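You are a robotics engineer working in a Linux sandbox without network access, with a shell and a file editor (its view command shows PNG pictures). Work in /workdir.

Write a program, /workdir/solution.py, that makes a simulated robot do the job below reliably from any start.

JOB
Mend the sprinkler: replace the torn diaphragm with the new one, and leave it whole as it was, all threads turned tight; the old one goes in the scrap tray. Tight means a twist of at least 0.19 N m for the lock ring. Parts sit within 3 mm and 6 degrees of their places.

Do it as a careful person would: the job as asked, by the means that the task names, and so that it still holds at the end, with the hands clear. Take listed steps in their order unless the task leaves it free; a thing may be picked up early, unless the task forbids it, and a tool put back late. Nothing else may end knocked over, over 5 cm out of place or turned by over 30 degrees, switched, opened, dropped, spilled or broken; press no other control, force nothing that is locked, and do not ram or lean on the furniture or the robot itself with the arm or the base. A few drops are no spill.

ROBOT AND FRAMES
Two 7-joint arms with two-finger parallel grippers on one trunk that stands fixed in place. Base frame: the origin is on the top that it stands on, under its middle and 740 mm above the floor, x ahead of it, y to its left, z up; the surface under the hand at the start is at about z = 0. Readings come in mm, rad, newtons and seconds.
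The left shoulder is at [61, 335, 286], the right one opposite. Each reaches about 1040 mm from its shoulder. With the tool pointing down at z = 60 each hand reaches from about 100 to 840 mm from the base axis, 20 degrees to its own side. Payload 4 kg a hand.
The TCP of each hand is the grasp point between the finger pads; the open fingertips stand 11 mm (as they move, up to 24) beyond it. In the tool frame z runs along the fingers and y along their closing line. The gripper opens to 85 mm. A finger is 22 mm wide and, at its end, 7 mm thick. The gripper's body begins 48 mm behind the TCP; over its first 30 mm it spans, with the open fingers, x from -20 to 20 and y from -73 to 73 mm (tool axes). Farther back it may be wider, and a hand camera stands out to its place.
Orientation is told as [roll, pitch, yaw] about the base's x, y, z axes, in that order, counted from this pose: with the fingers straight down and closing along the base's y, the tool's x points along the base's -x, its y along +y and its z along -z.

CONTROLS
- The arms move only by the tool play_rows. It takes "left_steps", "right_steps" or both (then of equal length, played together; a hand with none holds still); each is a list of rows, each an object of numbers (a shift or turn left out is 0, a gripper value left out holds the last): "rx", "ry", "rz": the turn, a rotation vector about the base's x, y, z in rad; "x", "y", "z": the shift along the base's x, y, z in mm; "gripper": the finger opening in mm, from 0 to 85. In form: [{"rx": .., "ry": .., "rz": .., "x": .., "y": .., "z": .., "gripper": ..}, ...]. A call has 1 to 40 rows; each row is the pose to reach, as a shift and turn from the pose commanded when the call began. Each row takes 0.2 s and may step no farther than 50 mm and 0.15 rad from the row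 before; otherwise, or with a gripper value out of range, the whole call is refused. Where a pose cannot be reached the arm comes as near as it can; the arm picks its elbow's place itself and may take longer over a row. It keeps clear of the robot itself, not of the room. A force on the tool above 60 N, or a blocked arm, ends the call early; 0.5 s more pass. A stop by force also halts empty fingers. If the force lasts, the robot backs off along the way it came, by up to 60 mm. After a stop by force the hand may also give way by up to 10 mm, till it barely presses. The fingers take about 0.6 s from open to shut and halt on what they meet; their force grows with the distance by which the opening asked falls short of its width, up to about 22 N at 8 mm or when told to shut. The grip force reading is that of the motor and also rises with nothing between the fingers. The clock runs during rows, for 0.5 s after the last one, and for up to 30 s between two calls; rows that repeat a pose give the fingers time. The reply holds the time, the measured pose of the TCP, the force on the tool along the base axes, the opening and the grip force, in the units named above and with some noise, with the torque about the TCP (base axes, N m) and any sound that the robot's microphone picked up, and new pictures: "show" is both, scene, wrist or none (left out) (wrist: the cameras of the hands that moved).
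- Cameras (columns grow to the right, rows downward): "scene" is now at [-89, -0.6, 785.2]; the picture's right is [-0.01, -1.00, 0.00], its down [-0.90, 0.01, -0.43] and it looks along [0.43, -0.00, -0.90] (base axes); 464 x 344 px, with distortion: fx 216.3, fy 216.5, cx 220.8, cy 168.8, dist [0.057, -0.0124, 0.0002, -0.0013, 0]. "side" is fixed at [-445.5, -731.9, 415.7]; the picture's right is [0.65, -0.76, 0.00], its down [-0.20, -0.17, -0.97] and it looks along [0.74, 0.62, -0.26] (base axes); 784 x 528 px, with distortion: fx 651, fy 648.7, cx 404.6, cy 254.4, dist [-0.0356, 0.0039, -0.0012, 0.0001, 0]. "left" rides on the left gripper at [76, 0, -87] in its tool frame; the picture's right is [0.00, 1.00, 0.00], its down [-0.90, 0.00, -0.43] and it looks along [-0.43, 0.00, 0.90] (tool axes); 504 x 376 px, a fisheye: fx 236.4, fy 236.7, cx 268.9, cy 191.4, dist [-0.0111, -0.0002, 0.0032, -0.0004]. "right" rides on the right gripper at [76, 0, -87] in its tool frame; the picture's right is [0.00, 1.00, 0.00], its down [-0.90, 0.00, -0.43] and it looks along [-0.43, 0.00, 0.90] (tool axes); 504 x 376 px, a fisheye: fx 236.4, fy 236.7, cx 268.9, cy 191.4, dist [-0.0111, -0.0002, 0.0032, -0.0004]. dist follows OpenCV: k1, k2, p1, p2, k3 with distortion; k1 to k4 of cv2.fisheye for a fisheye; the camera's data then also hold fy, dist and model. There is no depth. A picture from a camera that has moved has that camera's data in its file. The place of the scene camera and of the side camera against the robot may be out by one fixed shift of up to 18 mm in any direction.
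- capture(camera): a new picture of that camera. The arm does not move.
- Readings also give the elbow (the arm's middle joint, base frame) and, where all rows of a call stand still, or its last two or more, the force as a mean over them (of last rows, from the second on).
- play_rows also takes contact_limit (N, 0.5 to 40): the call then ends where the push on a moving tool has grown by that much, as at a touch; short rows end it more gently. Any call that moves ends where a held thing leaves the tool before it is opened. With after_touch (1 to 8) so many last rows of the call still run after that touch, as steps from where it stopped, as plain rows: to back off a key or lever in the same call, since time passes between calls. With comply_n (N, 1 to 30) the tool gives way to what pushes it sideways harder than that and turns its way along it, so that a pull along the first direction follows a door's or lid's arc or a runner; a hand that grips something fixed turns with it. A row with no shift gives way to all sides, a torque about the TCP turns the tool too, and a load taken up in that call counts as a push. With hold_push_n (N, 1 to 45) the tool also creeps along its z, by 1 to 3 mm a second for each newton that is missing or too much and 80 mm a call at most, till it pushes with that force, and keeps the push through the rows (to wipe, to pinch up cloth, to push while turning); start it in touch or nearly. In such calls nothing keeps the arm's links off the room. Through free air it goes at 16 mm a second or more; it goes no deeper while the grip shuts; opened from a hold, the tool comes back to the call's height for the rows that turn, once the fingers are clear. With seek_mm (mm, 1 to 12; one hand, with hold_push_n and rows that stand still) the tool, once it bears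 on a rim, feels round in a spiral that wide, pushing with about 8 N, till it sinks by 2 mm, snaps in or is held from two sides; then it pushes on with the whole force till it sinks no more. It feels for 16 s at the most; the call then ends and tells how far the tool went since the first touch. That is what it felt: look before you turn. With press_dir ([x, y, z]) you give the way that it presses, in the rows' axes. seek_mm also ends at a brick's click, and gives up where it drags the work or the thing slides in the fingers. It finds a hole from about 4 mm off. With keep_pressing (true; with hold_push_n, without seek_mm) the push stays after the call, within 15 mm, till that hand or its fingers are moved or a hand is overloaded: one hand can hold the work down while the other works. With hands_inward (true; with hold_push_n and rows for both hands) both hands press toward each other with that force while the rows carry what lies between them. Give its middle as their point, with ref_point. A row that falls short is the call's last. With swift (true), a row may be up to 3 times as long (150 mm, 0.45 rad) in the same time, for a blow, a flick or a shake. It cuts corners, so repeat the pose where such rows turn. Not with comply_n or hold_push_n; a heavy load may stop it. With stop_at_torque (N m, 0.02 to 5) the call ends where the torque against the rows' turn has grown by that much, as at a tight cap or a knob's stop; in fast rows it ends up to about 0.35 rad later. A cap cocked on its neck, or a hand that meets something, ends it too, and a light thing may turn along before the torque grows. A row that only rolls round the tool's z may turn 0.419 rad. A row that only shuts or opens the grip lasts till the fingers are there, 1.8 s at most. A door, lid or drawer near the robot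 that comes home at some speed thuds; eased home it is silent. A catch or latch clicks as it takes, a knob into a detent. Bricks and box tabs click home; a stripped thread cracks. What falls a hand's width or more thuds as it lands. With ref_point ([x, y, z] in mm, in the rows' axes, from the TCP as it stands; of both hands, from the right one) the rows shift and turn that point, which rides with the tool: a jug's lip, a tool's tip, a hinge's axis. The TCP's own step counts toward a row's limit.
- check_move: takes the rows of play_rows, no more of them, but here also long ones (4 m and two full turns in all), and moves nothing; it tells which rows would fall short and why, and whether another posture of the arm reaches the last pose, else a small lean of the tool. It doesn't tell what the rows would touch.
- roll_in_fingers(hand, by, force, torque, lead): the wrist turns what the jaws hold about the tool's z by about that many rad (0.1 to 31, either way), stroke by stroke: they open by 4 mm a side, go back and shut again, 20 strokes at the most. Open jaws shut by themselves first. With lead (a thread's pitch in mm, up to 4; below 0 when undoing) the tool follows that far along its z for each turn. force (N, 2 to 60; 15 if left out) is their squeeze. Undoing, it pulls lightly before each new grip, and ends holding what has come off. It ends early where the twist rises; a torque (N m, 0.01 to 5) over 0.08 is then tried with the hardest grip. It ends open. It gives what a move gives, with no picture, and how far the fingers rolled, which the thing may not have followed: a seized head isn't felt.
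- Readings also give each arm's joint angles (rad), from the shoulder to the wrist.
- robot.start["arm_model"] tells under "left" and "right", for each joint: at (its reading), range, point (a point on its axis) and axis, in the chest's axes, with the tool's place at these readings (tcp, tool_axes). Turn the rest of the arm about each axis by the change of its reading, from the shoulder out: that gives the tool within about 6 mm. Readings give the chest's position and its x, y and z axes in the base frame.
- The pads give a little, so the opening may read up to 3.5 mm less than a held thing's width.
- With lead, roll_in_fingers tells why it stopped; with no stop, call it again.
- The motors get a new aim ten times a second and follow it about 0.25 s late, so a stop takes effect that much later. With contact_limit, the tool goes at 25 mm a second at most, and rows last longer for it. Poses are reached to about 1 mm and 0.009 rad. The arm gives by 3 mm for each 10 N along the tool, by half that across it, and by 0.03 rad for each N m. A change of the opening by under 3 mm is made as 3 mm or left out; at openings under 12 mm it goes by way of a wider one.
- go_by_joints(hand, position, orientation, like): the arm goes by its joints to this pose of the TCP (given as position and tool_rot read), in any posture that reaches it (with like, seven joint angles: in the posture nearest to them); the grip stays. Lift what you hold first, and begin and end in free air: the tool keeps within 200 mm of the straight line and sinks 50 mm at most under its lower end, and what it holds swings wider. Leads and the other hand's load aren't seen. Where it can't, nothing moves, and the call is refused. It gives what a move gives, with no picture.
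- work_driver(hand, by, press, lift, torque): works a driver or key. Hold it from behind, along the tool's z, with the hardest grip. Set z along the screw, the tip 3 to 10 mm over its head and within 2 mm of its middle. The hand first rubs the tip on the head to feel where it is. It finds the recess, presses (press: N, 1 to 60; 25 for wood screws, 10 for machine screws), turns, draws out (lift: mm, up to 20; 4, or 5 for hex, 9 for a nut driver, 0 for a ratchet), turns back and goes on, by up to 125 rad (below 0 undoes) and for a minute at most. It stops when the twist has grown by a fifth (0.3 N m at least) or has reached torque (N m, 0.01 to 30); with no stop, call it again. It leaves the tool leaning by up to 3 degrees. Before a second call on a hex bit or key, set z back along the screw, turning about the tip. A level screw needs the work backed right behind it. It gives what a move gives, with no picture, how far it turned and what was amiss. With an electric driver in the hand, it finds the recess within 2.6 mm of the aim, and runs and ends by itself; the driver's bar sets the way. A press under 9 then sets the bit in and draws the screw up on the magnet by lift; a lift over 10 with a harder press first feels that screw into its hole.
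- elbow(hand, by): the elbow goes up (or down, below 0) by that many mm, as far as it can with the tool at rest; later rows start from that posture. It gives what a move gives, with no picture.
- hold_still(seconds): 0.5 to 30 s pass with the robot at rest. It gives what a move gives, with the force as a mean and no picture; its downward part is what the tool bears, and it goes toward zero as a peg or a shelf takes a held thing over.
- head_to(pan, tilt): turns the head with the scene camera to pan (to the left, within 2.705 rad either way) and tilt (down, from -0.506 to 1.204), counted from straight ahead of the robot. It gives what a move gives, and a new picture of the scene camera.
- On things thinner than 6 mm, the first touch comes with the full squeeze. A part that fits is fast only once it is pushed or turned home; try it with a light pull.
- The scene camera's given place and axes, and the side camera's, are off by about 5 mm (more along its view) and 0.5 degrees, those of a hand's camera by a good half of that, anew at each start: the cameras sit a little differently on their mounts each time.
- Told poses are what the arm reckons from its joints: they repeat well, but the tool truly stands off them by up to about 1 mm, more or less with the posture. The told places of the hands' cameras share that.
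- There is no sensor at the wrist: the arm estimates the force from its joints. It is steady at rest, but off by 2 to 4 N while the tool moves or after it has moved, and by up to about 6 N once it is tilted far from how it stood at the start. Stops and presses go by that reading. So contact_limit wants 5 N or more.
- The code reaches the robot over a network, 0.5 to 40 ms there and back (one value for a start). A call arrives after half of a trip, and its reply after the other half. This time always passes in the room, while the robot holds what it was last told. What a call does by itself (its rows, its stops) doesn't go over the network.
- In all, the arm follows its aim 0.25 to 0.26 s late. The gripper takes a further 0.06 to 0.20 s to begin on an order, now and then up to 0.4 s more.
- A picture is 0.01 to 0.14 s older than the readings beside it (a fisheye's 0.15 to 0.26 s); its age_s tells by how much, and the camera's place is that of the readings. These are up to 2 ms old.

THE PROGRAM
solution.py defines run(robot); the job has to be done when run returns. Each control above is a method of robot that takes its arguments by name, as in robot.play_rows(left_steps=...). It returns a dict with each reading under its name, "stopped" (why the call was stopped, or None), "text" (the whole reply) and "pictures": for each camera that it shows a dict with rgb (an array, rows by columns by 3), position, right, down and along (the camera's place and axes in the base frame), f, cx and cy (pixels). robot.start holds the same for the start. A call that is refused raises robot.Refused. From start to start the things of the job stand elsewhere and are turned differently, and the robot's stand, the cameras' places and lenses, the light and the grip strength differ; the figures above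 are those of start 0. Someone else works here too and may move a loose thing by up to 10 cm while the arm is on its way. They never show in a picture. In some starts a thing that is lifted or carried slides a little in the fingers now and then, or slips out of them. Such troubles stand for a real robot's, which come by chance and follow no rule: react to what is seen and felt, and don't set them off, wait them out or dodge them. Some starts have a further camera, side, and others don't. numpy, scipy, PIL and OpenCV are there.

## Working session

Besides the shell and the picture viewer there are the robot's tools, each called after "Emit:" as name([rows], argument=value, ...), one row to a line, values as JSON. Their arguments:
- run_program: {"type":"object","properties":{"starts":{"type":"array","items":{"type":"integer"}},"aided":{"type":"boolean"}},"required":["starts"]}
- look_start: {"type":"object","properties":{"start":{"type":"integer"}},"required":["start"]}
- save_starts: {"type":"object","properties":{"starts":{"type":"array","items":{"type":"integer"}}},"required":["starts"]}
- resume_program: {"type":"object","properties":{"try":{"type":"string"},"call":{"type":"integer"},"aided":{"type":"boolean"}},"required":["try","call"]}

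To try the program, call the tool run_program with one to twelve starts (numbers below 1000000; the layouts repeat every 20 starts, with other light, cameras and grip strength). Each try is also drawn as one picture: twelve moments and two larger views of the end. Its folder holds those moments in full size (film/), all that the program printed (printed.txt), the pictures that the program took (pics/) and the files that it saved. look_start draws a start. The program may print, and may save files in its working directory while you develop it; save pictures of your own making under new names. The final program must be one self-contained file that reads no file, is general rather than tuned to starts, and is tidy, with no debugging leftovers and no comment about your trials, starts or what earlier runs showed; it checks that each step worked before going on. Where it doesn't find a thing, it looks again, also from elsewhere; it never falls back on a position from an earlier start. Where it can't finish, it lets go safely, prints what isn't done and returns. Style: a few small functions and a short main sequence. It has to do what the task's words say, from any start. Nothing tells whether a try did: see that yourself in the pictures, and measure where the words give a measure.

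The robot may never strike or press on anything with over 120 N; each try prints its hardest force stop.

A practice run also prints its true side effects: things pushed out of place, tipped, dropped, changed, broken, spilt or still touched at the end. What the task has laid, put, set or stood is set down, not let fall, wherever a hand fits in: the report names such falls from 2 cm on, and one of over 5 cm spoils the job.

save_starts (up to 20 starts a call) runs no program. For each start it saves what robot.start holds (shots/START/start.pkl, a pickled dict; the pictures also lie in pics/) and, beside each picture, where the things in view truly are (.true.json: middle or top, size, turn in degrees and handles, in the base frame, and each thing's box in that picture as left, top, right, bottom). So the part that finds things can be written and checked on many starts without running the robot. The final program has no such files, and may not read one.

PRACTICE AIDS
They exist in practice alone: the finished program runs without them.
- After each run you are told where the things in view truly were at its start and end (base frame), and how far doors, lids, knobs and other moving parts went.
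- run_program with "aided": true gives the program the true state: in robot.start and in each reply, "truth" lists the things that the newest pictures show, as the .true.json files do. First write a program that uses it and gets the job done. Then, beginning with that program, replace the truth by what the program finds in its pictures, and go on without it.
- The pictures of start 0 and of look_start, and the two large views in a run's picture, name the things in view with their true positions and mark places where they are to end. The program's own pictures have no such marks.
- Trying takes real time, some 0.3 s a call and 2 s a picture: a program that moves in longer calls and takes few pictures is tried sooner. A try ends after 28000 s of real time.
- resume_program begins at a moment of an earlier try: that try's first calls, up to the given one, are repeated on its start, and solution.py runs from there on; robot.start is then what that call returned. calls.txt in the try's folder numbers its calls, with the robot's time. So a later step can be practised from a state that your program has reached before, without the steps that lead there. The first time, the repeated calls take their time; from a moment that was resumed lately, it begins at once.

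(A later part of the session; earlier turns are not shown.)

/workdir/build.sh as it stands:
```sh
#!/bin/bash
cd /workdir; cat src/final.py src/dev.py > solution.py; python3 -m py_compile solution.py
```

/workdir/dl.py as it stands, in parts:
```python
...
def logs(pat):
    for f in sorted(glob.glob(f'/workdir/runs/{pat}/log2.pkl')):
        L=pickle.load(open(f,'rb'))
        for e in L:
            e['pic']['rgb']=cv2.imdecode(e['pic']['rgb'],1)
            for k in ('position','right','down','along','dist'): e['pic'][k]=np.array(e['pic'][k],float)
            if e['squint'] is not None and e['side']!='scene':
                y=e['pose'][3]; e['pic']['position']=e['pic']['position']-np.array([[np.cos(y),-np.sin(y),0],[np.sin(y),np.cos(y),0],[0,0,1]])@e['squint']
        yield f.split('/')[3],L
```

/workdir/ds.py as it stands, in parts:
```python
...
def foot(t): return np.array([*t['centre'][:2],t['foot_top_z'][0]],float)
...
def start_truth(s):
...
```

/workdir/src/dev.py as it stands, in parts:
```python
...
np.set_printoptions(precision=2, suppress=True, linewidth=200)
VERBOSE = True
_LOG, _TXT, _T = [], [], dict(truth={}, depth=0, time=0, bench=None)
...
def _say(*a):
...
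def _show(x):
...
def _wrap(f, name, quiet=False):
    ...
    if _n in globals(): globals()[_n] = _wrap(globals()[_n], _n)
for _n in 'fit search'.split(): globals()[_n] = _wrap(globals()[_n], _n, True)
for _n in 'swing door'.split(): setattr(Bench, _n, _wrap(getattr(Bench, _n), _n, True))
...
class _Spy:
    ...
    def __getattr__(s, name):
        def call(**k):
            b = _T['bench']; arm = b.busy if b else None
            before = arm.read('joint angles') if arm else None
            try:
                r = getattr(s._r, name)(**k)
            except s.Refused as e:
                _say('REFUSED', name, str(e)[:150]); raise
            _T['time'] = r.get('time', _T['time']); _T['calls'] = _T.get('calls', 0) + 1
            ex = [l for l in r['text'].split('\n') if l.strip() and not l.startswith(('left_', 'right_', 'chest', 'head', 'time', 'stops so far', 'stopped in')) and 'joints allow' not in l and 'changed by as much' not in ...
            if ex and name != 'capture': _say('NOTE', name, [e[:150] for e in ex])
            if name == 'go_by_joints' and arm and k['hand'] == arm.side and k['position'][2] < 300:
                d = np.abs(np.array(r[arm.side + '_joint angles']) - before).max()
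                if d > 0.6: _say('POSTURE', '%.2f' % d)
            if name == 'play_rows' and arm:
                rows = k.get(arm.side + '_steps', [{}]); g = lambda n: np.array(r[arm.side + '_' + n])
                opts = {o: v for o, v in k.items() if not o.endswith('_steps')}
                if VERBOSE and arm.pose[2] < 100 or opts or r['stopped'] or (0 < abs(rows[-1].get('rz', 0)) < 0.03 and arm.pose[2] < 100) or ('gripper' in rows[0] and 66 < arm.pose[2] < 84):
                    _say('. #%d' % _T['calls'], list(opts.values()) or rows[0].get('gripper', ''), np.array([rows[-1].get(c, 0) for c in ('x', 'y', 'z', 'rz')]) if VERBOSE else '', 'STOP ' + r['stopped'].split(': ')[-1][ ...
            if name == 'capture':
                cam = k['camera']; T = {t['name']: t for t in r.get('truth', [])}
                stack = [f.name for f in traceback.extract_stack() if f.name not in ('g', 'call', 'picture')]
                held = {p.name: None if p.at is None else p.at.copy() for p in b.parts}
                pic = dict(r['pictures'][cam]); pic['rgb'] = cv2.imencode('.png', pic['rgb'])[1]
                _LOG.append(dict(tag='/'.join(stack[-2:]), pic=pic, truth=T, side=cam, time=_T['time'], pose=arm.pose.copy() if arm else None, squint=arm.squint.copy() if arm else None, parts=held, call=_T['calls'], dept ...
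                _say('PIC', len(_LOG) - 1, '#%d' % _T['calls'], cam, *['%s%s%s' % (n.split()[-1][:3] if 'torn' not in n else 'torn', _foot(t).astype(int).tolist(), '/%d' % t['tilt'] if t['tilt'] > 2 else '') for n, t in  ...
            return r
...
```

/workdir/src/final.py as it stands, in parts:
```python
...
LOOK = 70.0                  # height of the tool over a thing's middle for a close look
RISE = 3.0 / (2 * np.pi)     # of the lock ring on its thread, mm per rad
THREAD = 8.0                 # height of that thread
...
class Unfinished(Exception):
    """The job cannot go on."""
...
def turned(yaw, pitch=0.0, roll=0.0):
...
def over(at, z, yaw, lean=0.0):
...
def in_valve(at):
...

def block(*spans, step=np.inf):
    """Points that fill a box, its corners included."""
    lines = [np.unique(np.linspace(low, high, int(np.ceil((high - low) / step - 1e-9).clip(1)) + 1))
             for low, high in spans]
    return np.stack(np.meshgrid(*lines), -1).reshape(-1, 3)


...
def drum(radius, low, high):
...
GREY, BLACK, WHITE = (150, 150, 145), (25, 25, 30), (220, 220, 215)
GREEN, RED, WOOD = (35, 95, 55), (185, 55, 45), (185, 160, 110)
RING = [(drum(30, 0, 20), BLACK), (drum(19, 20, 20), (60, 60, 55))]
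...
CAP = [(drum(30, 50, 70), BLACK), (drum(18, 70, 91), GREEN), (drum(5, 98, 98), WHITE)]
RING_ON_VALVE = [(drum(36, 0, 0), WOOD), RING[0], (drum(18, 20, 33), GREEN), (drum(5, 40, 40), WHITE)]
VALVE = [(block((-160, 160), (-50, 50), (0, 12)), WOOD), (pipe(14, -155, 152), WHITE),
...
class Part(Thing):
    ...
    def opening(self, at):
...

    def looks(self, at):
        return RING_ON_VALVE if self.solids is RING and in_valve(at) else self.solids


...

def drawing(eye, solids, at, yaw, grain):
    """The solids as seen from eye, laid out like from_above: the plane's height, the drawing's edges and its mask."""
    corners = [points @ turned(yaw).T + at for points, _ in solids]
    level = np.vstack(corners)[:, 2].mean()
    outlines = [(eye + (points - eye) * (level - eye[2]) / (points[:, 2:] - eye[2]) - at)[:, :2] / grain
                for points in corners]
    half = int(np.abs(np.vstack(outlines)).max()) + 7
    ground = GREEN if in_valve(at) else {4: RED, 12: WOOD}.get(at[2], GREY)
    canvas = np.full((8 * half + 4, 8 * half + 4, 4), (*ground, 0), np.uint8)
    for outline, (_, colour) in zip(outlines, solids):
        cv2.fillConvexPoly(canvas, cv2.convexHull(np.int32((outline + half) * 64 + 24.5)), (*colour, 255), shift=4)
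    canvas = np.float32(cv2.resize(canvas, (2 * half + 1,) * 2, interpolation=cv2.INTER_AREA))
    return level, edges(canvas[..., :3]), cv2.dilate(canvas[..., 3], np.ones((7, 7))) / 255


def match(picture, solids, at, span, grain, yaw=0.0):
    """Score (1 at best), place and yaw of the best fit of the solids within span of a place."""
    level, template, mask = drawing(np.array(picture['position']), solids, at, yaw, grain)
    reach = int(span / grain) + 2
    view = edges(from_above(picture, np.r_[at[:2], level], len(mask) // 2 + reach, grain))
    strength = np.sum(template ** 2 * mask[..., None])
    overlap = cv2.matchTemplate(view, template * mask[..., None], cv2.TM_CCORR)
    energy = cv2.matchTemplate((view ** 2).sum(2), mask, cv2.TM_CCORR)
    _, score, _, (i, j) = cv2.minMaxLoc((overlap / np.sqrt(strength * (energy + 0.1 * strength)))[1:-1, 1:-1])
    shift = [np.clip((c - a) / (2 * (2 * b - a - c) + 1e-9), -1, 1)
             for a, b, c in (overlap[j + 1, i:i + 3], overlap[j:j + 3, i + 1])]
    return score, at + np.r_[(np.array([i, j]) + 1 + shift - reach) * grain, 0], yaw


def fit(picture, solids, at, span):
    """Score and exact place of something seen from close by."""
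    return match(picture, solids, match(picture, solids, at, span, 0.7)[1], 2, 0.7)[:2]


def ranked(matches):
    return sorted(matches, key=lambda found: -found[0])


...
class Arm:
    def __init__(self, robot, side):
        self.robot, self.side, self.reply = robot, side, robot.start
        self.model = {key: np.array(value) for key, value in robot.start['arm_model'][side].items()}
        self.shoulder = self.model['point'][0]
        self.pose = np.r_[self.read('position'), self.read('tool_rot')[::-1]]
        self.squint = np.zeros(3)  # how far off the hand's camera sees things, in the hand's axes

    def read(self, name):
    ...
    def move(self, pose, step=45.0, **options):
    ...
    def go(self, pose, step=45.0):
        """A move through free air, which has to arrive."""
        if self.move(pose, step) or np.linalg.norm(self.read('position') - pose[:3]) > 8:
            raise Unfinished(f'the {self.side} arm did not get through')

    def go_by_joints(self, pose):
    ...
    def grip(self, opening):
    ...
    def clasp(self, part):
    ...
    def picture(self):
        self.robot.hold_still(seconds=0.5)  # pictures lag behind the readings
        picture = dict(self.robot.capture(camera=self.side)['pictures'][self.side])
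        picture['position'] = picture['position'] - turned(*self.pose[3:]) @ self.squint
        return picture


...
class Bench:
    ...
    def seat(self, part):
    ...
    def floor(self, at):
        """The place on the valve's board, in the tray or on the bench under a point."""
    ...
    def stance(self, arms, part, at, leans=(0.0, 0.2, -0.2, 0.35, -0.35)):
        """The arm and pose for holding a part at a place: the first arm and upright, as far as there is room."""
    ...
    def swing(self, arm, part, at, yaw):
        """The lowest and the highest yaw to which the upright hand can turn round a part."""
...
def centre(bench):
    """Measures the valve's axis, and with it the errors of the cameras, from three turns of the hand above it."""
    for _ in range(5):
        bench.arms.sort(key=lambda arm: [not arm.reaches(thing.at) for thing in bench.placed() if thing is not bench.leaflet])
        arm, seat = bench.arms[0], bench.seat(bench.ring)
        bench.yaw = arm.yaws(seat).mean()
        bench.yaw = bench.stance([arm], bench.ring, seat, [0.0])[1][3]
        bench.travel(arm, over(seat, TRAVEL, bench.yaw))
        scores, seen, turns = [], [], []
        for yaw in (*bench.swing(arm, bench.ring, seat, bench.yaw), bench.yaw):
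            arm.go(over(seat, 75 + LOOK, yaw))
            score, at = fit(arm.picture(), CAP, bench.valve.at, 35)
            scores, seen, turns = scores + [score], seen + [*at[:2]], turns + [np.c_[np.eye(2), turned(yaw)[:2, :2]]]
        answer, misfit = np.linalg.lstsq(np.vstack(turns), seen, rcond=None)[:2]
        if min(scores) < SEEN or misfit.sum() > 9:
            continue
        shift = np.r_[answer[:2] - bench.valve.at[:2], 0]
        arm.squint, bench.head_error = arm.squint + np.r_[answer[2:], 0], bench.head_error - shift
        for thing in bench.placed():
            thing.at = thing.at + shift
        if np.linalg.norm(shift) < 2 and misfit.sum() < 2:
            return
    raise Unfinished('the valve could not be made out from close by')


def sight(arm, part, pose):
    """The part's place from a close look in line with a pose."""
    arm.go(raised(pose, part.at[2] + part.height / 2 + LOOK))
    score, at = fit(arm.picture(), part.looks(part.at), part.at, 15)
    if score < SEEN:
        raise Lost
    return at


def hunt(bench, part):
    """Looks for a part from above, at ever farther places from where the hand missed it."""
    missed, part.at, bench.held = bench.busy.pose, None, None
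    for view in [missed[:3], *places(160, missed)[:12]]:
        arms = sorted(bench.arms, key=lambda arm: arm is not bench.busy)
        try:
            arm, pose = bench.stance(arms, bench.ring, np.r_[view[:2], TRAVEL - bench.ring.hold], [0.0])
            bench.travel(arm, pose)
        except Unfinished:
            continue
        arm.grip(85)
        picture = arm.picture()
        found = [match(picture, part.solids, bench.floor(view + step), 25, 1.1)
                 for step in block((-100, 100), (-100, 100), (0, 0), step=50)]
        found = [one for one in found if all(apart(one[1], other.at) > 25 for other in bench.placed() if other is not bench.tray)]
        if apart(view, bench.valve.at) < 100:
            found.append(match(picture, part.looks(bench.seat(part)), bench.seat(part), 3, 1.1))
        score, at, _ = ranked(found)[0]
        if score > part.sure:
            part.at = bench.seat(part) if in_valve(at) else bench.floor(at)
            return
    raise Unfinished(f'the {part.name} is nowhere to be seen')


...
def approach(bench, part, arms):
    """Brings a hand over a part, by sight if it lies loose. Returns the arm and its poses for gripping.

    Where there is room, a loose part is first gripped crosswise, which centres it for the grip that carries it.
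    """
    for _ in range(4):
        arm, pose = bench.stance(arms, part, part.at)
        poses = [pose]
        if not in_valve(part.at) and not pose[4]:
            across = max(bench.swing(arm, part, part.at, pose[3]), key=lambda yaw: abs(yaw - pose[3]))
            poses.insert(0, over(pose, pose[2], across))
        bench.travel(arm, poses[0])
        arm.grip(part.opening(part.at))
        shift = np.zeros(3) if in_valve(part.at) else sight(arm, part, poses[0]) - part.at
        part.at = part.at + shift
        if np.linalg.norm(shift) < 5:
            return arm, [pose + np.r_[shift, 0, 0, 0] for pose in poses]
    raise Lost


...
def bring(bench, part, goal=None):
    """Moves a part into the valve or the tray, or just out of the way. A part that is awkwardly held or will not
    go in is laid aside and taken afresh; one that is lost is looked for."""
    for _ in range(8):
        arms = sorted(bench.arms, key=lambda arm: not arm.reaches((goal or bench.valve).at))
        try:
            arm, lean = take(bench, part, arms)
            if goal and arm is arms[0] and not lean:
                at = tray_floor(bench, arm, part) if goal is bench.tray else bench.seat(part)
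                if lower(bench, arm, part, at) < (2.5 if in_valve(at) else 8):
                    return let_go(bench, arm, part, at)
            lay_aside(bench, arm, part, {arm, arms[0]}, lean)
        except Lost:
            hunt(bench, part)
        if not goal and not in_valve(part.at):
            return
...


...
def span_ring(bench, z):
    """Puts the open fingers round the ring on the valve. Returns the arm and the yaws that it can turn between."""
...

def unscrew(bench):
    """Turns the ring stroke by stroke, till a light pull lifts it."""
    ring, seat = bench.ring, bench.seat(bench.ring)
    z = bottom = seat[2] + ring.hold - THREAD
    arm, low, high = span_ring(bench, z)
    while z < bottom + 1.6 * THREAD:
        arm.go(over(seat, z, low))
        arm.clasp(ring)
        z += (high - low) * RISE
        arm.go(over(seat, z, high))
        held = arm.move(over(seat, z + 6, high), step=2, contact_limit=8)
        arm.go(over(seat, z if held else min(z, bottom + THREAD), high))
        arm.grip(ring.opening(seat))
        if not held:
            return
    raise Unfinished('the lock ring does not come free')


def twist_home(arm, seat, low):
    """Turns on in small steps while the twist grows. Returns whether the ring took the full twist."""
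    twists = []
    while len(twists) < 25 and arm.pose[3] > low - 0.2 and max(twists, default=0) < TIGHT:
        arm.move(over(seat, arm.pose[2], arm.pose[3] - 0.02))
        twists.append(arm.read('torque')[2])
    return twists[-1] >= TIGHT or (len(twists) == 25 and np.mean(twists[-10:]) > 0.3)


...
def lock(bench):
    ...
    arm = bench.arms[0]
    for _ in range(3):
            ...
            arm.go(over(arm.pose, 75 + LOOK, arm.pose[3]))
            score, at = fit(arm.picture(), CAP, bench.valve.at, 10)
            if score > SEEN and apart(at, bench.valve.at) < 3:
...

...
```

```bash
cd /workdir; grep -A32 " unscrew" runs/020_start1/trace.txt | cut -c1-150; grep -A60 " screw_down $" runs/020_start1/trace.txt | cut -c1-150
```

```text
  66.9 unscrew 
  66.9   = swing (0.53,3.53)
  73.8   . #38 [10] [  0.   0. -45.   0.]  [258.7 120.8  72.4] yaw 2.033 w 72.4 F [2.2 1.7 0.5] Tz 0.02
  76.5   . #39  [ 0.   0.   0.  -1.5]  [259.3 121.   71.9] yaw 0.531 w 72.4 F [1.2 1.3 0.2] Tz 0.06
  78.2   . #40 0.0 [0 0 0 0]  [259.6 119.9  72.3] yaw 0.532 w 59.2 F [3.5 1.3 0.2] Tz 0.07
  83.1   . #41  [0.   0.   1.43 3.  ]  [261.  120.5  73.7] yaw -2.753 w 59.2 F [6.9 1.5 1. ] Tz -0.04
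  84.4   . #42 [8] [0. 0. 6. 0.] STOP the force on the tool  [261.  120.5  73.7] yaw -2.753 w 59.2 F [5.4 1.1 0.4] Tz -0.01
  85.1   . #43  [-2.3   0.32 -0.27  0.  ]  [260.9 120.5  73.7] yaw -2.751 w 59.2 F [11.   0.3 -1.1] Tz -0.01
  86.6   . #44 72.0 [0 0 0 0]  [261.  120.5  73.7] yaw -2.751 w 72.4 F [2.8 0.6 0.5] Tz 0.01
  91.5   . #45  [ 0.  0.  0. -3.]  [256.5 121.6  74.1] yaw 0.525 w 72.4 F [ 1.6  0.6 -0.8] Tz -0.01
  93.2   . #46 0.0 [0 0 0 0]  [257.6 118.8  74.6] yaw 0.533 w 59.6 F [ 3.5 -1.3  3. ] Tz 0.0
  98.1   . #47  [0.   0.   1.43 3.  ]  [262.  120.7  75.8] yaw -2.752 w 59.6 F [12.   3.2  2.6] Tz -0.02
  99.2   . #48 [8] [0. 0. 6. 0.] STOP the force on the tool  [262.1 120.7  75.8] yaw -2.751 w 59.6 F [ 1.8 -0.3  0.8] Tz 0.04
  99.9   . #49  [-3.4   0.12 -0.94 -0.  ]  [262.  120.7  75.8] yaw -2.749 w 59.6 F [7.3 1.  1.4] Tz 0.01
 101.4   . #50 72.0 [0 0 0 0]  [262.1 120.7  75.8] yaw -2.749 w 71.9 F [ 1.4 -0.1  0.4] Tz 0.02
 106.3   . #51  [ 0.  0.  0. -3.]  [259.4 120.4  75.6] yaw 0.529 w 71.9 F [1.  0.4 0. ] Tz 0.08
 107.9   . #52 0.0 [0 0 0 0]  [259.1 119.6  75.8] yaw 0.527 w 60.1 F [ 0.4 -1.6  3.1] Tz -0.06
 112.9   . #53  [0.   0.   1.43 3.  ]  [260.5 120.4  77.2] yaw -2.753 w 60.1 F [ 4.3 -2.5  3.1] Tz -0.07
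 113.9   . #54 [8] [0. 0. 6. 0.] STOP the force on the tool  [260.5 120.3  77.3] yaw -2.749 w 60.1 F [ 4.2 -0.1  0.4] Tz -0.01
 114.6   . #55  [-1.8   0.52 -1.   -0.  ]  [260.5 120.4  77.2] yaw -2.754 w 60.1 F [ 8.9 -0.6  3.3] Tz -0.03
 116.1   . #56 72.0 [0 0 0 0]  [260.5 120.4  77.2] yaw -2.754 w 71.9 F [1.6 0.5 0.6] Tz -0.1
 121.0   . #57  [ 0.  0.  0. -3.]  [256.7 121.6  76.6] yaw 0.529 w 71.9 F [1.7 2.1 0. ] Tz 0.05
 122.7   . #58 0.0 [0 0 0 0]  [258. 119.  77.] yaw 0.523 w 58.7 F [ 3.3 -1.7  2.1] Tz -0.08
 127.6   . #59  [0.   0.   1.43 3.  ]  [261.6 120.7  78.3] yaw -2.752 w 58.7 F [9.8 1.3 2.1] Tz 0.05
 128.6   . #60 [8] [0. 0. 6. 0.] STOP the force on the tool  [261.6 120.7  78.3] yaw -2.751 w 58.7 F [ 1.1 -1.2  0.2] Tz -0.02
 129.3   . #61  [-2.9   0.12 -0.57 -0.  ]  [261.6 120.7  78.3] yaw -2.749 w 58.7 F [ 7.7 -0.2 -2.6] Tz 0.03
 130.9   . #62 72.0 [0 0 0 0]  [261.6 120.8  78.3] yaw -2.751 w 71.9 F [ 0.4 -0.8  0.5] Tz -0.01
 135.8   . #63  [ 0.  0.  0. -3.]  [258.6 120.2  77.8] yaw 0.527 w 71.9 F [2. 1. 0.] Tz 0.02
 136.9   . #64 0.0 [0 0 0 0]  [259.  119.6  78.3] yaw 0.530 w 60.1 F [ 1.3 -1.   3.2] Tz -0.05
 141.8   . #65  [0.   0.   1.43 3.  ]  [260.6 120.3  79.6] yaw -2.752 w 60.1 F [ 4.  -1.2  1.9] Tz -0.19
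 143.0   . #66 [8] [0. 0. 6. 0.] STOP the force on the tool  [260.6 120.3  79.6] yaw -2.749 w 60.1 F [2.7 0.5 1.8] Tz -0.18
 143.7   . #67  [-1.9   0.52 -0.44 -0.  ]  [260.5 120.3  79.5] yaw -2.752 w 60.1 F [ 8.2 -1.5  0.3] Tz -0.2
 145.4   . #68 72.0 [0 0 0 0]  [260.5 120.3  79.5] yaw -2.750 w 71.9 F [0.3 0.1 1.1] Tz -0.13
 500.2   screw_down 
 500.2     = swing (0.53,3.53)
 506.6     . #334 [10] [  0.   0. -45.   0.]  [258.6 121.   79.8] yaw 2.032 w 72.4 F [0.9 0.3 0. ] Tz 0.13
 509.4     . #335  [0.  0.  0.  1.5]  [258.2 121.2  79.8] yaw -2.747 w 72.4 F [0.7 1.8 0.3] Tz 0.08
 511.0     . #336 0.0 [0 0 0 0]  [258.7 119.6  80.1] yaw -2.749 w 59.2 F [ 0.6 -1.3  0.5] Tz 0.02
 515.9     . #337 [0.42] [ 0.    0.   -1.43 -3.  ]  [261.  120.7  78.8] yaw 0.531 w 58.7 F [5.  1.6 0.5] Tz 0.04
 517.4     . #338 72.0 [0 0 0 0]  [261.  120.7  78.7] yaw 0.529 w 71.9 F [0.5 1.1 0.4] Tz 0.02
 522.4     . #339  [0. 0. 0. 3.]  [258.5 120.8  78.7] yaw -2.749 w 71.9 F [1.4 1.  0.5] Tz 0.06
 524.2     . #340 0.0 [0 0 0 0]  [258.9 119.6  79. ] yaw -2.751 w 60.1 F [ 1.3 -1.9 -0.8] Tz 0.13
 529.1     . #341 [0.42] [ 0.    0.   -1.43 -3.  ]  [261.  120.5  77.7] yaw 0.527 w 60.1 F [ 6.1 -0.1  0.1] Tz -0.06
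 530.8     . #342 72.0 [0 0 0 0]  [261.  120.5  77.7] yaw 0.527 w 71.9 F [ 1.4 -0.4  0.2] Tz -0.08
 535.7     . #343  [0. 0. 0. 3.]  [259.  121.   77.3] yaw -2.752 w 71.9 F [ 1.1  0.8 -0.1] Tz 0.03
 537.5     . #344 0.0 [0 0 0 0]  [259.1 119.6  77.9] yaw -2.754 w 59.6 F [ 3.2 -0.9  1.7] Tz -0.01
 542.5     . #345 [0.42] [ 0.    0.   -1.43 -3.  ]  [260.4 120.4  76.6] yaw 0.531 w 59.6 F [5.7 0.3 3. ] Tz 0.0
 544.0     . #346 72.0 [0 0 0 0]  [260.5 120.4  76.6] yaw 0.529 w 72.8 F [ 0.7 -0.2  0.1] Tz -0.05
 548.9     . #347  [0. 0. 0. 3.]  [258.3 120.3  75.8] yaw -2.750 w 72.8 F [0.6 0.  0.2] Tz 0.14
 550.7     . #348 0.0 [0 0 0 0]  [258.8 119.7  76. ] yaw -2.752 w 59.2 F [ 0.8 -2.6  0.6] Tz 0.1
 555.6     . #349 [0.42] [ 0.    0.   -1.43 -3.  ]  [260.9 120.8  74.7] yaw 0.529 w 59.2 F [ 6.2 -1.  -0.3] Tz 0.13
 557.2     . #350 72.0 [0 0 0 0]  [260.9 120.7  74.6] yaw 0.525 w 72.4 F [ 0.4 -0.1  0. ] Tz 0.04
 562.1     . #351  [0. 0. 0. 3.]  [258.4 120.5  74.4] yaw -2.756 w 72.4 F [-0.5  0.7  0.9] Tz 0.04
 563.7     . #352 0.0 [0 0 0 0]  [258.9 119.8  75. ] yaw -2.754 w 60.1 F [ 0.  -2.8  0.1] Tz -0.08
 572.2     . #353 [0.42] [ 0.    0.   -1.43 -3.  ]  [260.7 120.7  73.3] yaw 0.531 w 60.1 F [5.6 1.7 0.4] Tz 0.0
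 573.7     . #354 72.0 [0 0 0 0]  [260.7 120.6  73.3] yaw 0.529 w 71.9 F [ 0.8  1.5 -1. ] Tz 0.03
 578.6     . #355  [0. 0. 0. 3.]  [258.7 121.2  72.7] yaw -2.754 w 71.9 F [ 1.7  0.4 -0.4] Tz 0.2
 580.5     . #356 0.0 [0 0 0 0]  [259.4 119.7  73.3] yaw -2.752 w 59.6 F [ 3.3 -2.5 -1.2] Tz 0.15
 582.5     . #357 [0.42] [ 0.    0.   -0.84 -3.  ] STOP the torque grew by the [258.7 120.5  73. ] yaw 2.723 w 59.6 F [ 3.7 -0.2 -0.8] Tz -0.27
 582.5     twist_home left [258.7  120.82  58.  ] 0.53
 583.2       . #358  [-0.    0.32  0.   -0.02]  [258.7 120.5  73. ] yaw 2.721 w 59.6 F [ 2.2 -1.3 -0.7] Tz 0.2
 583.9       . #359  [ 0.    0.    0.   -0.02]  [258.8 120.5  73. ] yaw 2.704 w 59.6 F [ 2.7 -1.6 -0.2] Tz 0.35
 584.6       . #360  [ 0.    0.    0.   -0.02]  [258.8 120.5  73. ] yaw 2.684 w 59.6 F [ 3.  -2.6  0.1] Tz 0.47
 585.3       . #361  [ 0.    0.    0.   -0.02]  [258.8 120.5  73. ] yaw 2.655 w 59.6 F [ 2.4 -2.6  0.8] Tz 0.37
 586.0       . #362  [ 0.    0.    0.   -0.02]  [258.8 120.5  73. ] yaw 2.639 w 59.6 F [ 1.6 -3.1  0.3] Tz 0.43
 586.7       . #363  [ 0.    0.    0.   -0.02]  [258.7 120.6  73. ] yaw 2.635 w 59.6 F [ 1.3 -3.6  0.2] Tz 0.7
 586.7     = twist_home True
 588.2     . #364 72.0 [0 0 0 0]  [257.5 121.2  73. ] yaw 2.610 w 71.9 F [1.5 0.8 0.5] Tz 0.1
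 588.2   = screw_down True
 589.1   . #365  [ 0.  0. 72.  0.]  [257.3 121.1 145.4] yaw 2.607 w 71.9 F [1.5 0.2 0.3] Tz -0.14
 590.2   PIC 27 #367 left dia[259, 120, 58] bon[259, 120, 61] rin[260, 120, 50] torn[384, -80, 4] tra[385, -80, 0]
 590.2   = fit (0.67,[258.2  120.94   0.  ])
 590.2 leave 
 592.0   = door [280.  120.  165.    2.6   0.    0. ]
 599.4 END cpu 15 valve [258.7  120.82   0.  ] squint [array([-1.16,  2.22,  0.  ]), array([0., 0., 0.])] left
```

```bash
cd /workdir && grep -v " \. #" runs/020_start4/trace.txt | grep -E "fit|lower|!!|NOTE|REF|POST|bring|END|screw|twist" | cut -c1-130 | awk '{$1="";print}' | tr '\n' ';' | cut -c1-3500
```

```text
 = fit (0.61,[262.7 117.77 0. ]); = fit (0.59,[258.98 120.91 0. ]); = fit (0.67,[262.01 120.94 0. ]); = fit (0.61,[261. 118.94 0. ]); = fit (0.58,[260.58 119.14 0. ]); = fit (0.66,[260.78 119.16 0. ]); unscrew; bring lock ring; lower left lock ring [380. 120. 0.] 0.00; = lower 0.10; = fit (0.58,[379.69 118.69 0. ]); bring bonnet; lower left bonnet [380. 20. 0.] 0.00; = lower -0.30; = fit (0.77,[379.06 19.32 0. ]); bring spring; lower left spring [380. 200. 0.] 0.00; = lower -0.30; = fit (0.64,[379.61 199.4 0. ]); bring torn diaphragm scrap tray; lower left torn diaphragm [ 342.38 -119.97 4. ]; = lower -0.10; = fit (0.57,[ 341.21 -121.02 4. ]); bring new diaphragm valve; POSTURE 1.01; = fit (0.79,[111.35 -22.65 0. ]); lower left new diaphragm [140. -80. 0.] 0.35; = lower -1.06; = fit (0.80,[140.22 -81.76 0. ]); = fit (0.78,[140.35 -82.09 0. ]); lower left new diaphragm [260.76 119.01 58. ]; POSTURE 0.64; = lower 3.00; lower left new diaphragm [140. -80. 0.] 0.00; !! lower Lost; !! lay_aside Lost; = fit (0.79,[166.17 -69.22 0. ]); lower left new diaphragm [260.76 119.01 58. ]; = lower 2.50; lower left new diaphragm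 [140. -80. 0.] 0.00; = lower 0.10; = fit (0.76,[140.33 -80.93 0. ]); = fit (0.76,[141.35 -81.21 0. ]); !! take Lost; = fit (0.78,[ 116.41 -137.98 0. ]); lower left new diaphragm [260.76 119.01 58. ]; POSTURE 0.61; = lower 4.20; lower left new diaphragm [140. -80. 0.] 0.00; = lower -0.30; = fit (0.78,[140.65 -80.97 0. ]); = fit (0.77,[141.6 -80.96 0. ]); lower left new diaphragm [260.76 119.01 58. ]; POSTURE 0.65; = lower 4.40; lower left new diaphragm [140. -80. 0.] 0.00; = lower 1.90; = fit (0.78,[140.47 -80.27 0. ]); = fit (0.77,[141.56 -80.46 0. ]); lower left new diaphragm [260.76 119.01 58. ]; POSTURE 0.66; = lower 1.60; = fit (0.48,[260.15 119.26 58. ]); bring spring valve; = fit (0.53,[380.79 199.52 0. ]); lower left spring [260.76 119.01 73. ]; = lower -0.50; = fit (0.71,[261.43 117.92 73. ]); bring bonnet valve; = fit (0.73,[379.93 19.4 0. ]); lower left bonnet [260.76 119.01 61. ]; = lower -0.60; = fit (0.62,[260.72 118.33 61. ]); bring lock ring valve; = fit (0.60,[379.25 119.39 0. ]); lower left lock ring [260.76 119.01 58. ]; = lower -0.50; = fit (0.48,[260.59 118.68 58. ]); screw_down; twist_home left [260.76 119.01 58. ] 0.53; = twist_home True; = screw_down True; = fit (0.59,[261.1 118.33 0. ]); END cpu 16 valve [260.76 119.01 0. ] squint [array([ 1.09, -2.32, 0. ]), array([0., 0., 0.])] left;
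```

```bash
cd /workdir && sed -n '/bring  new/,/bring  spring/p' runs/020_start4/trace.txt | grep -E "PIC|\[6\]|!!|left the|held|= lower|0\.0 \[" | sed 's/spr.*//; s/bon.*//; s/\[0 0 0 0\]//' | cut -c1-150 | sed 's/  */ /g'
```

```text
 276.2 PIC 12 #164 left dia[110, -22, 0] 
 280.4 . #167 0.0 [117.2 -23.9 31.3] yaw -0.241 w 12.7 F [0.2 1.9 0.4] Tz 0.02
 292.8 . #175 [6] [-11.89 -7.51 -38.51 0. ] STOP the force on the tool [145.6 -77.6 31.2] yaw 0.562 w 12.7 F [0.2 2.1 1.8] Tz -0.06
 292.8 = lower -1.06
 296.5 PIC 13 #179 left dia[139, -82, 0] 
 303.5 PIC 14 #186 left dia[139, -82, 0] 
 308.0 . #189 0.0 [140. -82.2 29.3] yaw 0.562 w 12.7 F [-0.1 3.2 -0.9] Tz -0.05
 313.3 . #192 0.0 [140. -82.6 29.3] yaw 2.061 w 12.3 F [ 0.8 3.1 -1.9] Tz -0.04
 325.6 . #200 [6] [ 0. 0. -41. 0.] STOP the force on the tool [260.8 119.5 90.5] yaw 2.030 w 12.3 F [ 0.9 2.3 -0.1] Tz 0.01
 325.6 = lower 3.00
 331.0 !! lower Lost 
 331.0 !! lay_aside Lost 
 335.7 PIC 15 #210 left dia[166, -68, 0] 
 342.5 PIC 16 #217 left dia[166, -68, 0] 
 347.0 . #220 0.0 [166.8 -69. 29.6] yaw 2.733 w 12.7 F [0. 2.1 0.1] Tz -0.06
 352.1 . #223 0.0 [166.4 -68.9 30. ] yaw 1.236 w 12.7 F [-1.1 2.3 0.1] Tz -0.05
 364.3 . #231 [6] [ 0. 0. -41. 0.] STOP the force on the tool [260. 119.2 90. ] yaw 2.033 w 12.7 F [-0.4 2.1 1.7] Tz -0.04
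 364.3 = lower 2.50
 374.9 . #237 [6] [ 0. 0. -41. 0.] STOP the force on the tool [141.1 -80.8 29.6] yaw 2.063 w 12.7 F [ 0. 0.9 -1.1] Tz -0.01
 374.9 = lower 0.10
 378.1 PIC 17 #241 left dia[140, -81, 0] 
 386.4 PIC 18 #248 left dia[140, -81, 0] 
 390.7 . #251 0.0 [140.9 -81.1 29.2] yaw 0.564 w 0.0 F [ 0.9 1.4 -1.2] Tz -0.06
 390.7 !! take Lost 
 399.0 PIC 19 #257 left dia[115, -138, 0] 
 408.1 PIC 20 #264 left dia[115, -138, 0] 
 412.5 . #267 0.0 [ 116.2 -138.2 29.5] yaw 0.487 w 12.7 F [-1.5 2.4 0.1] Tz 0.09
 417.6 . #270 0.0 [ 116.5 -138.1 29.5] yaw 1.991 w 12.7 F [ 0.3 0.9 -0.2] Tz -0.03
 430.0 . #278 [6] [ 0. 0. -41. 0.] STOP the force on the tool [260.6 119.2 91.7] yaw 2.032 w 12.7 F [ 0.4 2.3 -1.6] Tz -0.09
 430.0 = lower 4.20
 439.3 . #284 [6] [ 0. 0. -41. 0.] STOP the force on the tool [140.6 -80.8 29.2] yaw 2.061 w 12.7 F [0.9 1.8 0.4] Tz -0.06
 439.3 = lower -0.30
 442.3 PIC 21 #288 left dia[140, -81, 0] 
 450.6 PIC 22 #295 left dia[140, -81, 0] 
 454.9 . #298 0.0 [141.5 -81.1 29.2] yaw 0.565 w 12.7 F [ 0. 2.7 -0.5] Tz 0.0
 460.1 . #301 0.0 [141.7 -81.2 29.3] yaw 2.068 w 12.7 F [-1.5 2.2 -0.3] Tz 0.03
 472.3 . #309 [6] [ 0. 0. -41. 0.] STOP the force on the tool [260.7 118.9 91.9] yaw 2.033 w 12.7 F [-0.2 1.8 -0.2] Tz -0.01
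 472.3 = lower 4.40
 481.3 . #315 [6] [ 0. 0. -41. 0.] STOP the force on the tool [140.6 -80.1 31.4] yaw 2.065 w 12.7 F [-0.8 0.7 -0.8] Tz -0.12
 481.3 = lower 1.90
 484.5 PIC 23 #319 left dia[140, -80, 0] 
 492.8 PIC 24 #326 left dia[140, -80, 0] 
 497.2 . #329 0.0 [141.3 -80.1 29. ] yaw 0.564 w 12.7 F [-0.3 1.2 -1.2] Tz -0.04
 502.5 . #332 0.0 [141.3 -81.2 29.5] yaw 2.063 w 12.7 F [-0.8 2.8 -1. ] Tz -0.04
 514.8 . #340 [6] [ 0. 0. -41. 0.] STOP the force on the tool [260.6 119.2 89.1] yaw 2.033 w 12.7 F [-2. 1.3 0. ] Tz 0.04
 514.8 = lower 1.60
 517.8 PIC 25 #344 left dia[260, 120, 58] 
```

```bash
cd /workdir && python3 - <<'E'
s=open('src/final.py').read()
def rep(a,b):
    global s
    assert s.count(a)==1,(s.count(a),a)
    s=s.replace(a,b)
rep("RING_ON_VALVE = [(drum(36, 0, 0), WOOD), RING[0],","RING_ON_VALVE = [(drum(33, 0, 0), (110, 125, 80)), RING[0],")
rep('''def block(*spans''','''def pivot(start, end, angle):
    """The point of the bench about which a turn by an angle takes start to end."""
    turn = turned(angle)[:2, :2]
    return np.r_[np.linalg.solve(np.eye(2) - turn, end[:2] - turn @ start[:2]), 0]


def block(*spans''')
rep("""        self.squint = np.zeros(3)  # how far off the hand's camera sees things, in the hand's axes
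""","""        self.squint, self.drift = np.zeros((2, 3))  # how far off its camera sees: in the hand's axes, in the base's
""")
rep("- turned(*self.pose[3:]) @ self.squint","- turned(*self.pose[3:]) @ self.squint - self.drift")
rep('''        if self.move(pose, step) or np.linalg.norm(self.read('position') - pose[:3]) > 8:
            raise Unfinished(f'the {self.side} arm did not get through')
''','''        stopped, miss = self.move(pose, step), np.linalg.norm(self.read('position') - pose[:3])
        if stopped or miss > 10:
            raise Unfinished(f'the {self.side} arm did not get through')
        if miss > 1.2:
            self.pose[:3] = self.read('position')
''')
rep('''        arm, pose = bench.stance(arms, part, part.at)
        poses = [pose]
''','''        if in_valve(part.at):
            part.at = bench.seat(part)
        arm, pose = bench.stance(arms, part, part.at)
        poses = [pose]
''')
a=s.index("def unscrew(bench)"); b=s.index("def twist_home")
s=s[:a]+'''def unscrew(bench):
    """Turns the ring stroke by stroke, till a light pull lifts it.

    The ring leads the hand round the valve's axis, which tells that axis more exactly than the camera does.
    """
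    ring, valve = bench.ring, bench.valve
    top = ring.seat + ring.hold
    arm, low, high = span_ring(bench, top - THREAD)
    for z in np.arange(top - THREAD, top + 0.6 * THREAD, (high - low) * RISE):
        arm.go(over(valve.at, z, low))
        arm.clasp(ring)
        start, z = arm.read('position'), z + (high - low) * RISE
        arm.move(over(valve.at, z, high))
        shift = 0.2 * (high - low) * (pivot(start, arm.read('position'), high - low) - valve.at)
        valve.at, arm.drift = valve.at + shift, arm.drift - shift
        fast = arm.move(over(arm.pose, z + 6, high), step=2, contact_limit=8)
        if not fast:
            arm.move(over(valve.at, min(z, top), high))
        arm.grip(ring.opening(ring.at))
        if not fast:
            return
    raise Unfinished('the lock ring does not come free')


'''+s[b:]
rep("    for _ in range(8):\n        arms","    for _ in range(10):\n        arms")
rep("""    for _ in range(5):
        bench.arms.sort""","""    for _ in range(5):
        bench.arms.sort""")
rep("""        for yaw in (*bench.swing(arm, bench.ring, seat, bench.yaw), bench.yaw):
            arm.go(over(seat, 75 + LOOK, yaw))""","""        for yaw in (*bench.swing(arm, bench.ring, seat + [0, 0, 65], bench.yaw), bench.yaw):
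            arm.go(over(seat, 75 + LOOK, yaw))""")
open('src/final.py','w').write(s)
s=open('src/dev.py').read()
rep("if d > 0.6: _say('POSTURE', '%.2f' % d)","if d > 0.4: _say('POSTURE', '%.2f' % d, before, np.array(r[arm.side + '_joint angles']), arm.side)")
rep("VERBOSE = True","VERBOSE = False")
rep("squint=arm.squint.copy() if arm else None,","squint=arm.squint.copy() if arm else None, drift=arm.drift.copy() if arm else None,")
open('src/dev.py','w').write(s)
s=open('dl.py').read()
rep("@e['squint']","@e['squint']-e.get('drift',0)")
open('dl.py','w').write(s)
E
./build.sh; python3 - <<'E'
import ds,collections
exec(open('/workdir/src/final.py').read())
R=collections.defaultdict(list)
for n,L in ds.logs('01[78]*'):
    if n.endswith('18'): continue
    v=np.r_[ds.start_truth(int(n.split('start')[1]))['lock ring']['centre'][:2],0.]
    for e in L:
        if e['tag'] in('left','free') and e['part'] in e['truth'] and ds.foot(e['truth'][e['part']])[2]>40:
            for k,sol in (('a',RING_ON_VALVE),('b',[(drum(36,0,0),WOOD)]+RING_ON_VALVE[1:]),('c',[(drum(45,0,0),WOOD)]+RING_ON_VALVE[1:])):
                R[k,e['part']].append(fit(e['pic'],sol,v+[0,0,58],6)[0])
for k,v in sorted(R.items()): print(k,'%.2f-%.2f'%(min(v),max(v)))
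E
```

```text
('a', 'diaphragm') 0.04-0.12
('a', 'lock ring') 0.45-0.59
('a', 'valve bonnet') 0.31-0.41
('a', 'valve spring') 0.12-0.17
('b', 'diaphragm') 0.06-0.10
('b', 'lock ring') 0.35-0.50
('b', 'valve bonnet') 0.19-0.26
('b', 'valve spring') 0.08-0.13
('c', 'diaphragm') 0.04-0.14
('c', 'lock ring') 0.30-0.54
('c', 'valve bonnet') 0.16-0.19
('c', 'valve spring') 0.07-0.13
```

```bash
cd /workdir && python3 - <<'E'
s=open('src/final.py').read()
def rep(a,b):
    global s
    assert s.count(a)==1,(s.count(a),a)
    s=s.replace(a,b)
rep("RING_ON_VALVE = [(drum(33, 0, 0), (110, 125, 80)), RING[0],","RING_ON_VALVE = [RING[0],")
rep("""    def looks(self, at):
        return RING_ON_VALVE if self.solids is RING and in_valve(at) else self.solids
""","""    def match(self, picture, at, span, grain):
        solids, ground = self.solids, {4: RED, 12: WOOD}.get(at[2], GREY)
        if in_valve(at):
            solids, ground = (RING_ON_VALVE, GREY) if solids is RING else (solids, GREEN)
        return match(picture, solids, at, span, grain, ground=ground)[:2]
""")
rep("    ground = GREEN if in_valve(at) else {4: RED, 12: WOOD}.get(at[2], GREY)\n","")
rep("def drawing(eye, solids, at, yaw, grain):","def drawing(eye, solids, at, grain, yaw, ground):")
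rep("def match(picture, solids, at, span, grain, yaw=0.0):","def match(picture, solids, at, span, grain, yaw=0.0, ground=GREY):")
rep("solids, at, yaw, grain)\n    reach","solids, at, grain, yaw, ground)\n    reach")
a=s.index("def fit(picture"); b=s.index("def ranked")
s=s[:a]+s[b:]
rep("score, at = fit(arm.picture(), CAP, bench.valve.at, 35)","score, at, _ = match(arm.picture(), CAP, bench.valve.at, 35, 0.7)")
rep("score, at = fit(arm.picture(), part.looks(part.at), part.at, 15)","score, at = part.match(arm.picture(), part.at, 15, 0.7)")
rep("score, at = fit(arm.picture(), CAP, bench.valve.at, 10)","score, at, _ = match(arm.picture(), CAP, bench.valve.at, 10, 0.7)")
rep("found = [match(picture, part.solids, bench.floor(view + step), 25, 1.1)","found = [part.match(picture, bench.floor(view + step), 25, 1.1)")
rep("found.append(match(picture, part.looks(bench.seat(part)), bench.seat(part), 3, 1.1))","found.append(part.match(picture, bench.seat(part), 3, 1.1))")
rep("        score, at, _ = ranked(found)[0]\n        if score > part.sure","        score, at = ranked(found)[0]\n        if score > part.sure")
open('src/final.py','w').write(s)
s=open('src/dev.py').read()
rep("for _n in 'fit search'.split(): globals()[_n] = _wrap(globals()[_n], _n, True)","""search = _wrap(search, 'search', True)
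_match, _ranked = match, ranked
def match(*a, **k):
    r = _match(*a, **k)
    if a[4] == 0.7: _say('= fit %.2f' % r[0], r[1])
    return r
def ranked(m):
    r = _ranked(m)
    if traceback.extract_stack()[-2].name in ('hunt', 'tray_floor'): _say('= best', *[_show(x) for x in r[:2]])
    return r""")
open('src/dev.py','w').write(s)
E
./build.sh; cat > rep.sh <<'E'
#!/bin/bash
# one line of events for each run
for d in /workdir/runs/$1*/; do python3 - "$d" <<'P'
import sys,re
d=sys.argv[1]
try: T=open(d+'trace.txt').read().split('\n')
except: print(d,'no trace'); sys.exit()
out=[]; seat=[]; fits=[]; part=''; goal=''
for l in T:
    w=l.split()
    if len(w)<2: continue
    if w[1]=='lower': part=w[3][:3]; goal=float(re.findall(r'([-\d.]+)\s*\]',l)[0])
    if w[1]=='=' and w[2]=='lower':
        if goal>40: seat.append('%s%+.1f'%(part,float(w[3])))
        elif abs(float(w[3]))>2: out.append('%s-down%+.1f'%(part,float(w[3])))
    if w[1]=='=' and w[2]=='fit': fits.append(float(w[3]))
    if w[1]=='!!' and w[2] in('take','lower','let_go','tray_floor','unscrew','screw_down','centre','survey','hunt'): out.append('%s:%s@%s'%(w[2],w[3],w[0]))
    if w[1]=='hunt': out.append('HUNT-'+w[2])
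    if w[1] in('NOTE','REFUSED'): out.append(' '.join(w[:12])[:110])
    if w[1]=='=' and w[2] in('screw_down',) and w[3]!='True': out.append('SCREW-FAIL')
    if w[1]=='END': end=' '.join(w[0:1]+w[5:8]+w[-1:])
    if 'Traceback' in l: out.append('CRASH')
print(d.split('/')[-2],end,'minfit %.2f'%min(fits,default=0),'|',*seat,'|',*out)
P
done
E
chmod +x rep.sh
```

```text
(no output)
```

Emit:
run_program(starts=[0,4,7,12,16,18], aided=true)

```text
start 0: the program ran to its end; ended at 545 s after 375 calls; force stops 0; side effects: none; picture: runs/021_start0/film.png
truly, at the start (base frame, mm): diaphragm middle [126.0, -205.0, 11.0], turned 53.0 degrees; valve bonnet middle [160.0, 20.0, 80.0], turned -90.0 degrees; lock ring middle [160.0, 20.0, 60.0], turned -90.0 degrees; valve scrap top [285.0, -180.0, 4.0], turned -90.0 degrees; leaflet middle [399.0, 142.0, 133.0], turned -101.0 degrees
truly, at the end (base frame, mm): diaphragm middle [160.0, 20.0, 69.0], turned -99.0 degrees; valve bonnet middle [160.0, 20.0, 80.0], turned -90.0 degrees; lock ring middle [471.0, -228.0, 10.0], turned -155.0 degrees; torn diaphragm middle [289.0, -181.0, 15.0], turned -126.0 degrees; valve scrap top [285.0, -180.0, 4.0], turned -90.0 degrees
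Stopped: the lock ring would not go to its place. Not done: screw the lock ring tight

start 4: the program ran to its end; ended at 509 s after 317 calls; force stops 0; side effects: none; picture: runs/021_start4/film.png
truly, at the start (base frame, mm): diaphragm middle [110.0, -22.0, 11.0], turned 39.0 degrees; valve bonnet middle [260.0, 120.0, 80.0], turned -90.0 degrees; lock ring middle [260.0, 120.0, 60.0], turned -90.0 degrees; valve scrap top [342.0, -119.0, 4.0], turned -74.0 degrees; leaflet middle [570.0, 41.0, 133.0], turned -84.0 degrees; scrap tray middle [342.0, -119.0, 11.0], turned -74.0 degrees
truly, at the end (base frame, mm): diaphragm middle [260.0, 120.0, 69.0], turned 81.0 degrees; valve bonnet middle [260.0, 121.0, 80.0], turned -90.0 degrees; lock ring middle [260.0, 120.0, 60.0], turned 37.0 degrees; torn diaphragm middle [341.0, -118.0, 15.0], turned -33.0 degrees; valve scrap top [342.0, -119.0, 4.0], turned -74.0 degrees; long divider middle [331.0, -810.0, 24.0], turned -90.0 degrees; long divider middle [298.0, -810.0, 24.0], turned -90.0 degrees; short divider middle [265.0, -810.0, 24.0], turned -90.0 degrees; short divider middle [232.0, -810.0, 24.0], turned -90.0 degrees; slotted block middle [265.0, -810.0, 9.0], turned -90.0 degrees; name plate middle [199.0, -810.0, 25.0], turned -90.0 degrees

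start 7: the program ran to its end; ended at 531 s after 315 calls; force stops 0; side effects: none; picture: runs/021_start7/film.png
truly, at the start (base frame, mm): diaphragm middle [108.0, -150.0, 11.0], turned 24.0 degrees; valve bonnet middle [160.0, 70.0, 80.0], turned -90.0 degrees; lock ring middle [160.0, 70.0, 60.0], turned -90.0 degrees; valve scrap top [245.0, -157.0, 4.0], turned 92.0 degrees; leaflet middle [477.0, 46.0, 133.0], turned -101.0 degrees; scrap tray middle [245.0, -157.0, 11.0], turned 92.0 degrees
truly, at the end (base frame, mm): diaphragm middle [160.0, 70.0, 69.0], turned 73.0 degrees; valve bonnet middle [160.0, 70.0, 80.0], turned -90.0 degrees; lock ring middle [160.0, 70.0, 60.0], turned 41.0 degrees; torn diaphragm middle [245.0, -157.0, 15.0], turned -159.0 degrees; valve scrap top [245.0, -157.0, 4.0], turned 92.0 degrees

start 12: the program ran to its end; ended at 574 s after 336 calls; force stops 0; side effects: none; picture: runs/021_start12/film.png
truly, at the start (base frame, mm): diaphragm middle [96.0, -23.0, 11.0], turned -164.0 degrees; valve bonnet middle [210.0, 20.0, 80.0], turned -90.0 degrees; lock ring middle [210.0, 20.0, 60.0], turned -90.0 degrees; valve scrap top [335.0, -180.0, 4.0], turned -90.0 degrees; leaflet middle [449.0, 121.0, 133.0], turned -96.0 degrees; scrap tray middle [335.0, -180.0, 11.0], turned -90.0 degrees
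truly, at the end (base frame, mm): diaphragm middle [210.0, 21.0, 69.0], turned 25.0 degrees; valve bonnet middle [211.0, 20.0, 80.0], turned -141.0 degrees; lock ring middle [210.0, 20.0, 60.0], turned 41.0 degrees; torn diaphragm middle [335.0, -180.0, 15.0], turned -27.0 degrees; valve scrap top [335.0, -180.0, 4.0], turned -90.0 degrees

start 16: the program ran to its end; ended at 614 s after 435 calls; force stops 0; side effects: none; picture: runs/021_start16/film.png
truly, at the start (base frame, mm): diaphragm middle [39.0, -170.0, 11.0], turned -80.0 degrees; valve bonnet middle [110.0, 20.0, 80.0], turned -90.0 degrees; lock ring middle [110.0, 20.0, 60.0], turned -90.0 degrees; valve scrap top [235.0, -180.0, 4.0], turned -90.0 degrees; leaflet middle [429.0, -19.0, 133.0], turned -86.0 degrees; scrap tray middle [235.0, -180.0, 11.0], turned -90.0 degrees
truly, at the end (base frame, mm): diaphragm middle [110.0, 20.0, 69.0], turned -103.0 degrees; valve bonnet middle [110.0, 20.0, 80.0], turned -90.0 degrees; lock ring middle [110.0, 20.0, 60.0], turned -106.0 degrees; torn diaphragm middle [235.0, -181.0, 15.0], turned -90.0 degrees; valve scrap top [235.0, -181.0, 4.0], turned -90.0 degrees

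start 18: the program ran to its end; ended at 285 s after 167 calls; force stops 0; side effects: none; picture: runs/021_start18/film.png
truly, at the start (base frame, mm): diaphragm middle [-5.0, -208.0, 11.0], turned -109.0 degrees; valve bonnet middle [110.0, -30.0, 80.0], turned -90.0 degrees; lock ring middle [110.0, -30.0, 60.0], turned -90.0 degrees; valve scrap top [235.0, -230.0, 4.0], turned -90.0 degrees; leaflet middle [320.0, 86.0, 133.0], turned -94.0 degrees; scrap tray middle [235.0, -230.0, 11.0], turned -90.0 degrees
truly, at the end (base frame, mm): diaphragm middle [-5.0, -208.0, 11.0], turned -109.0 degrees; valve bonnet middle [110.0, -30.0, 80.0], turned -90.0 degrees; lock ring middle [361.0, -220.0, 10.0], turned 99.0 degrees; valve scrap top [235.0, -230.0, 4.0], turned -90.0 degrees
Stopped: no way through for the left arm. Not done: lay the bonnet aside; lay the spring aside; put the torn diaphragm in the tray; fit the new diaphragm; fit the spring; fit the bonnet; screw the lock ring tight
```

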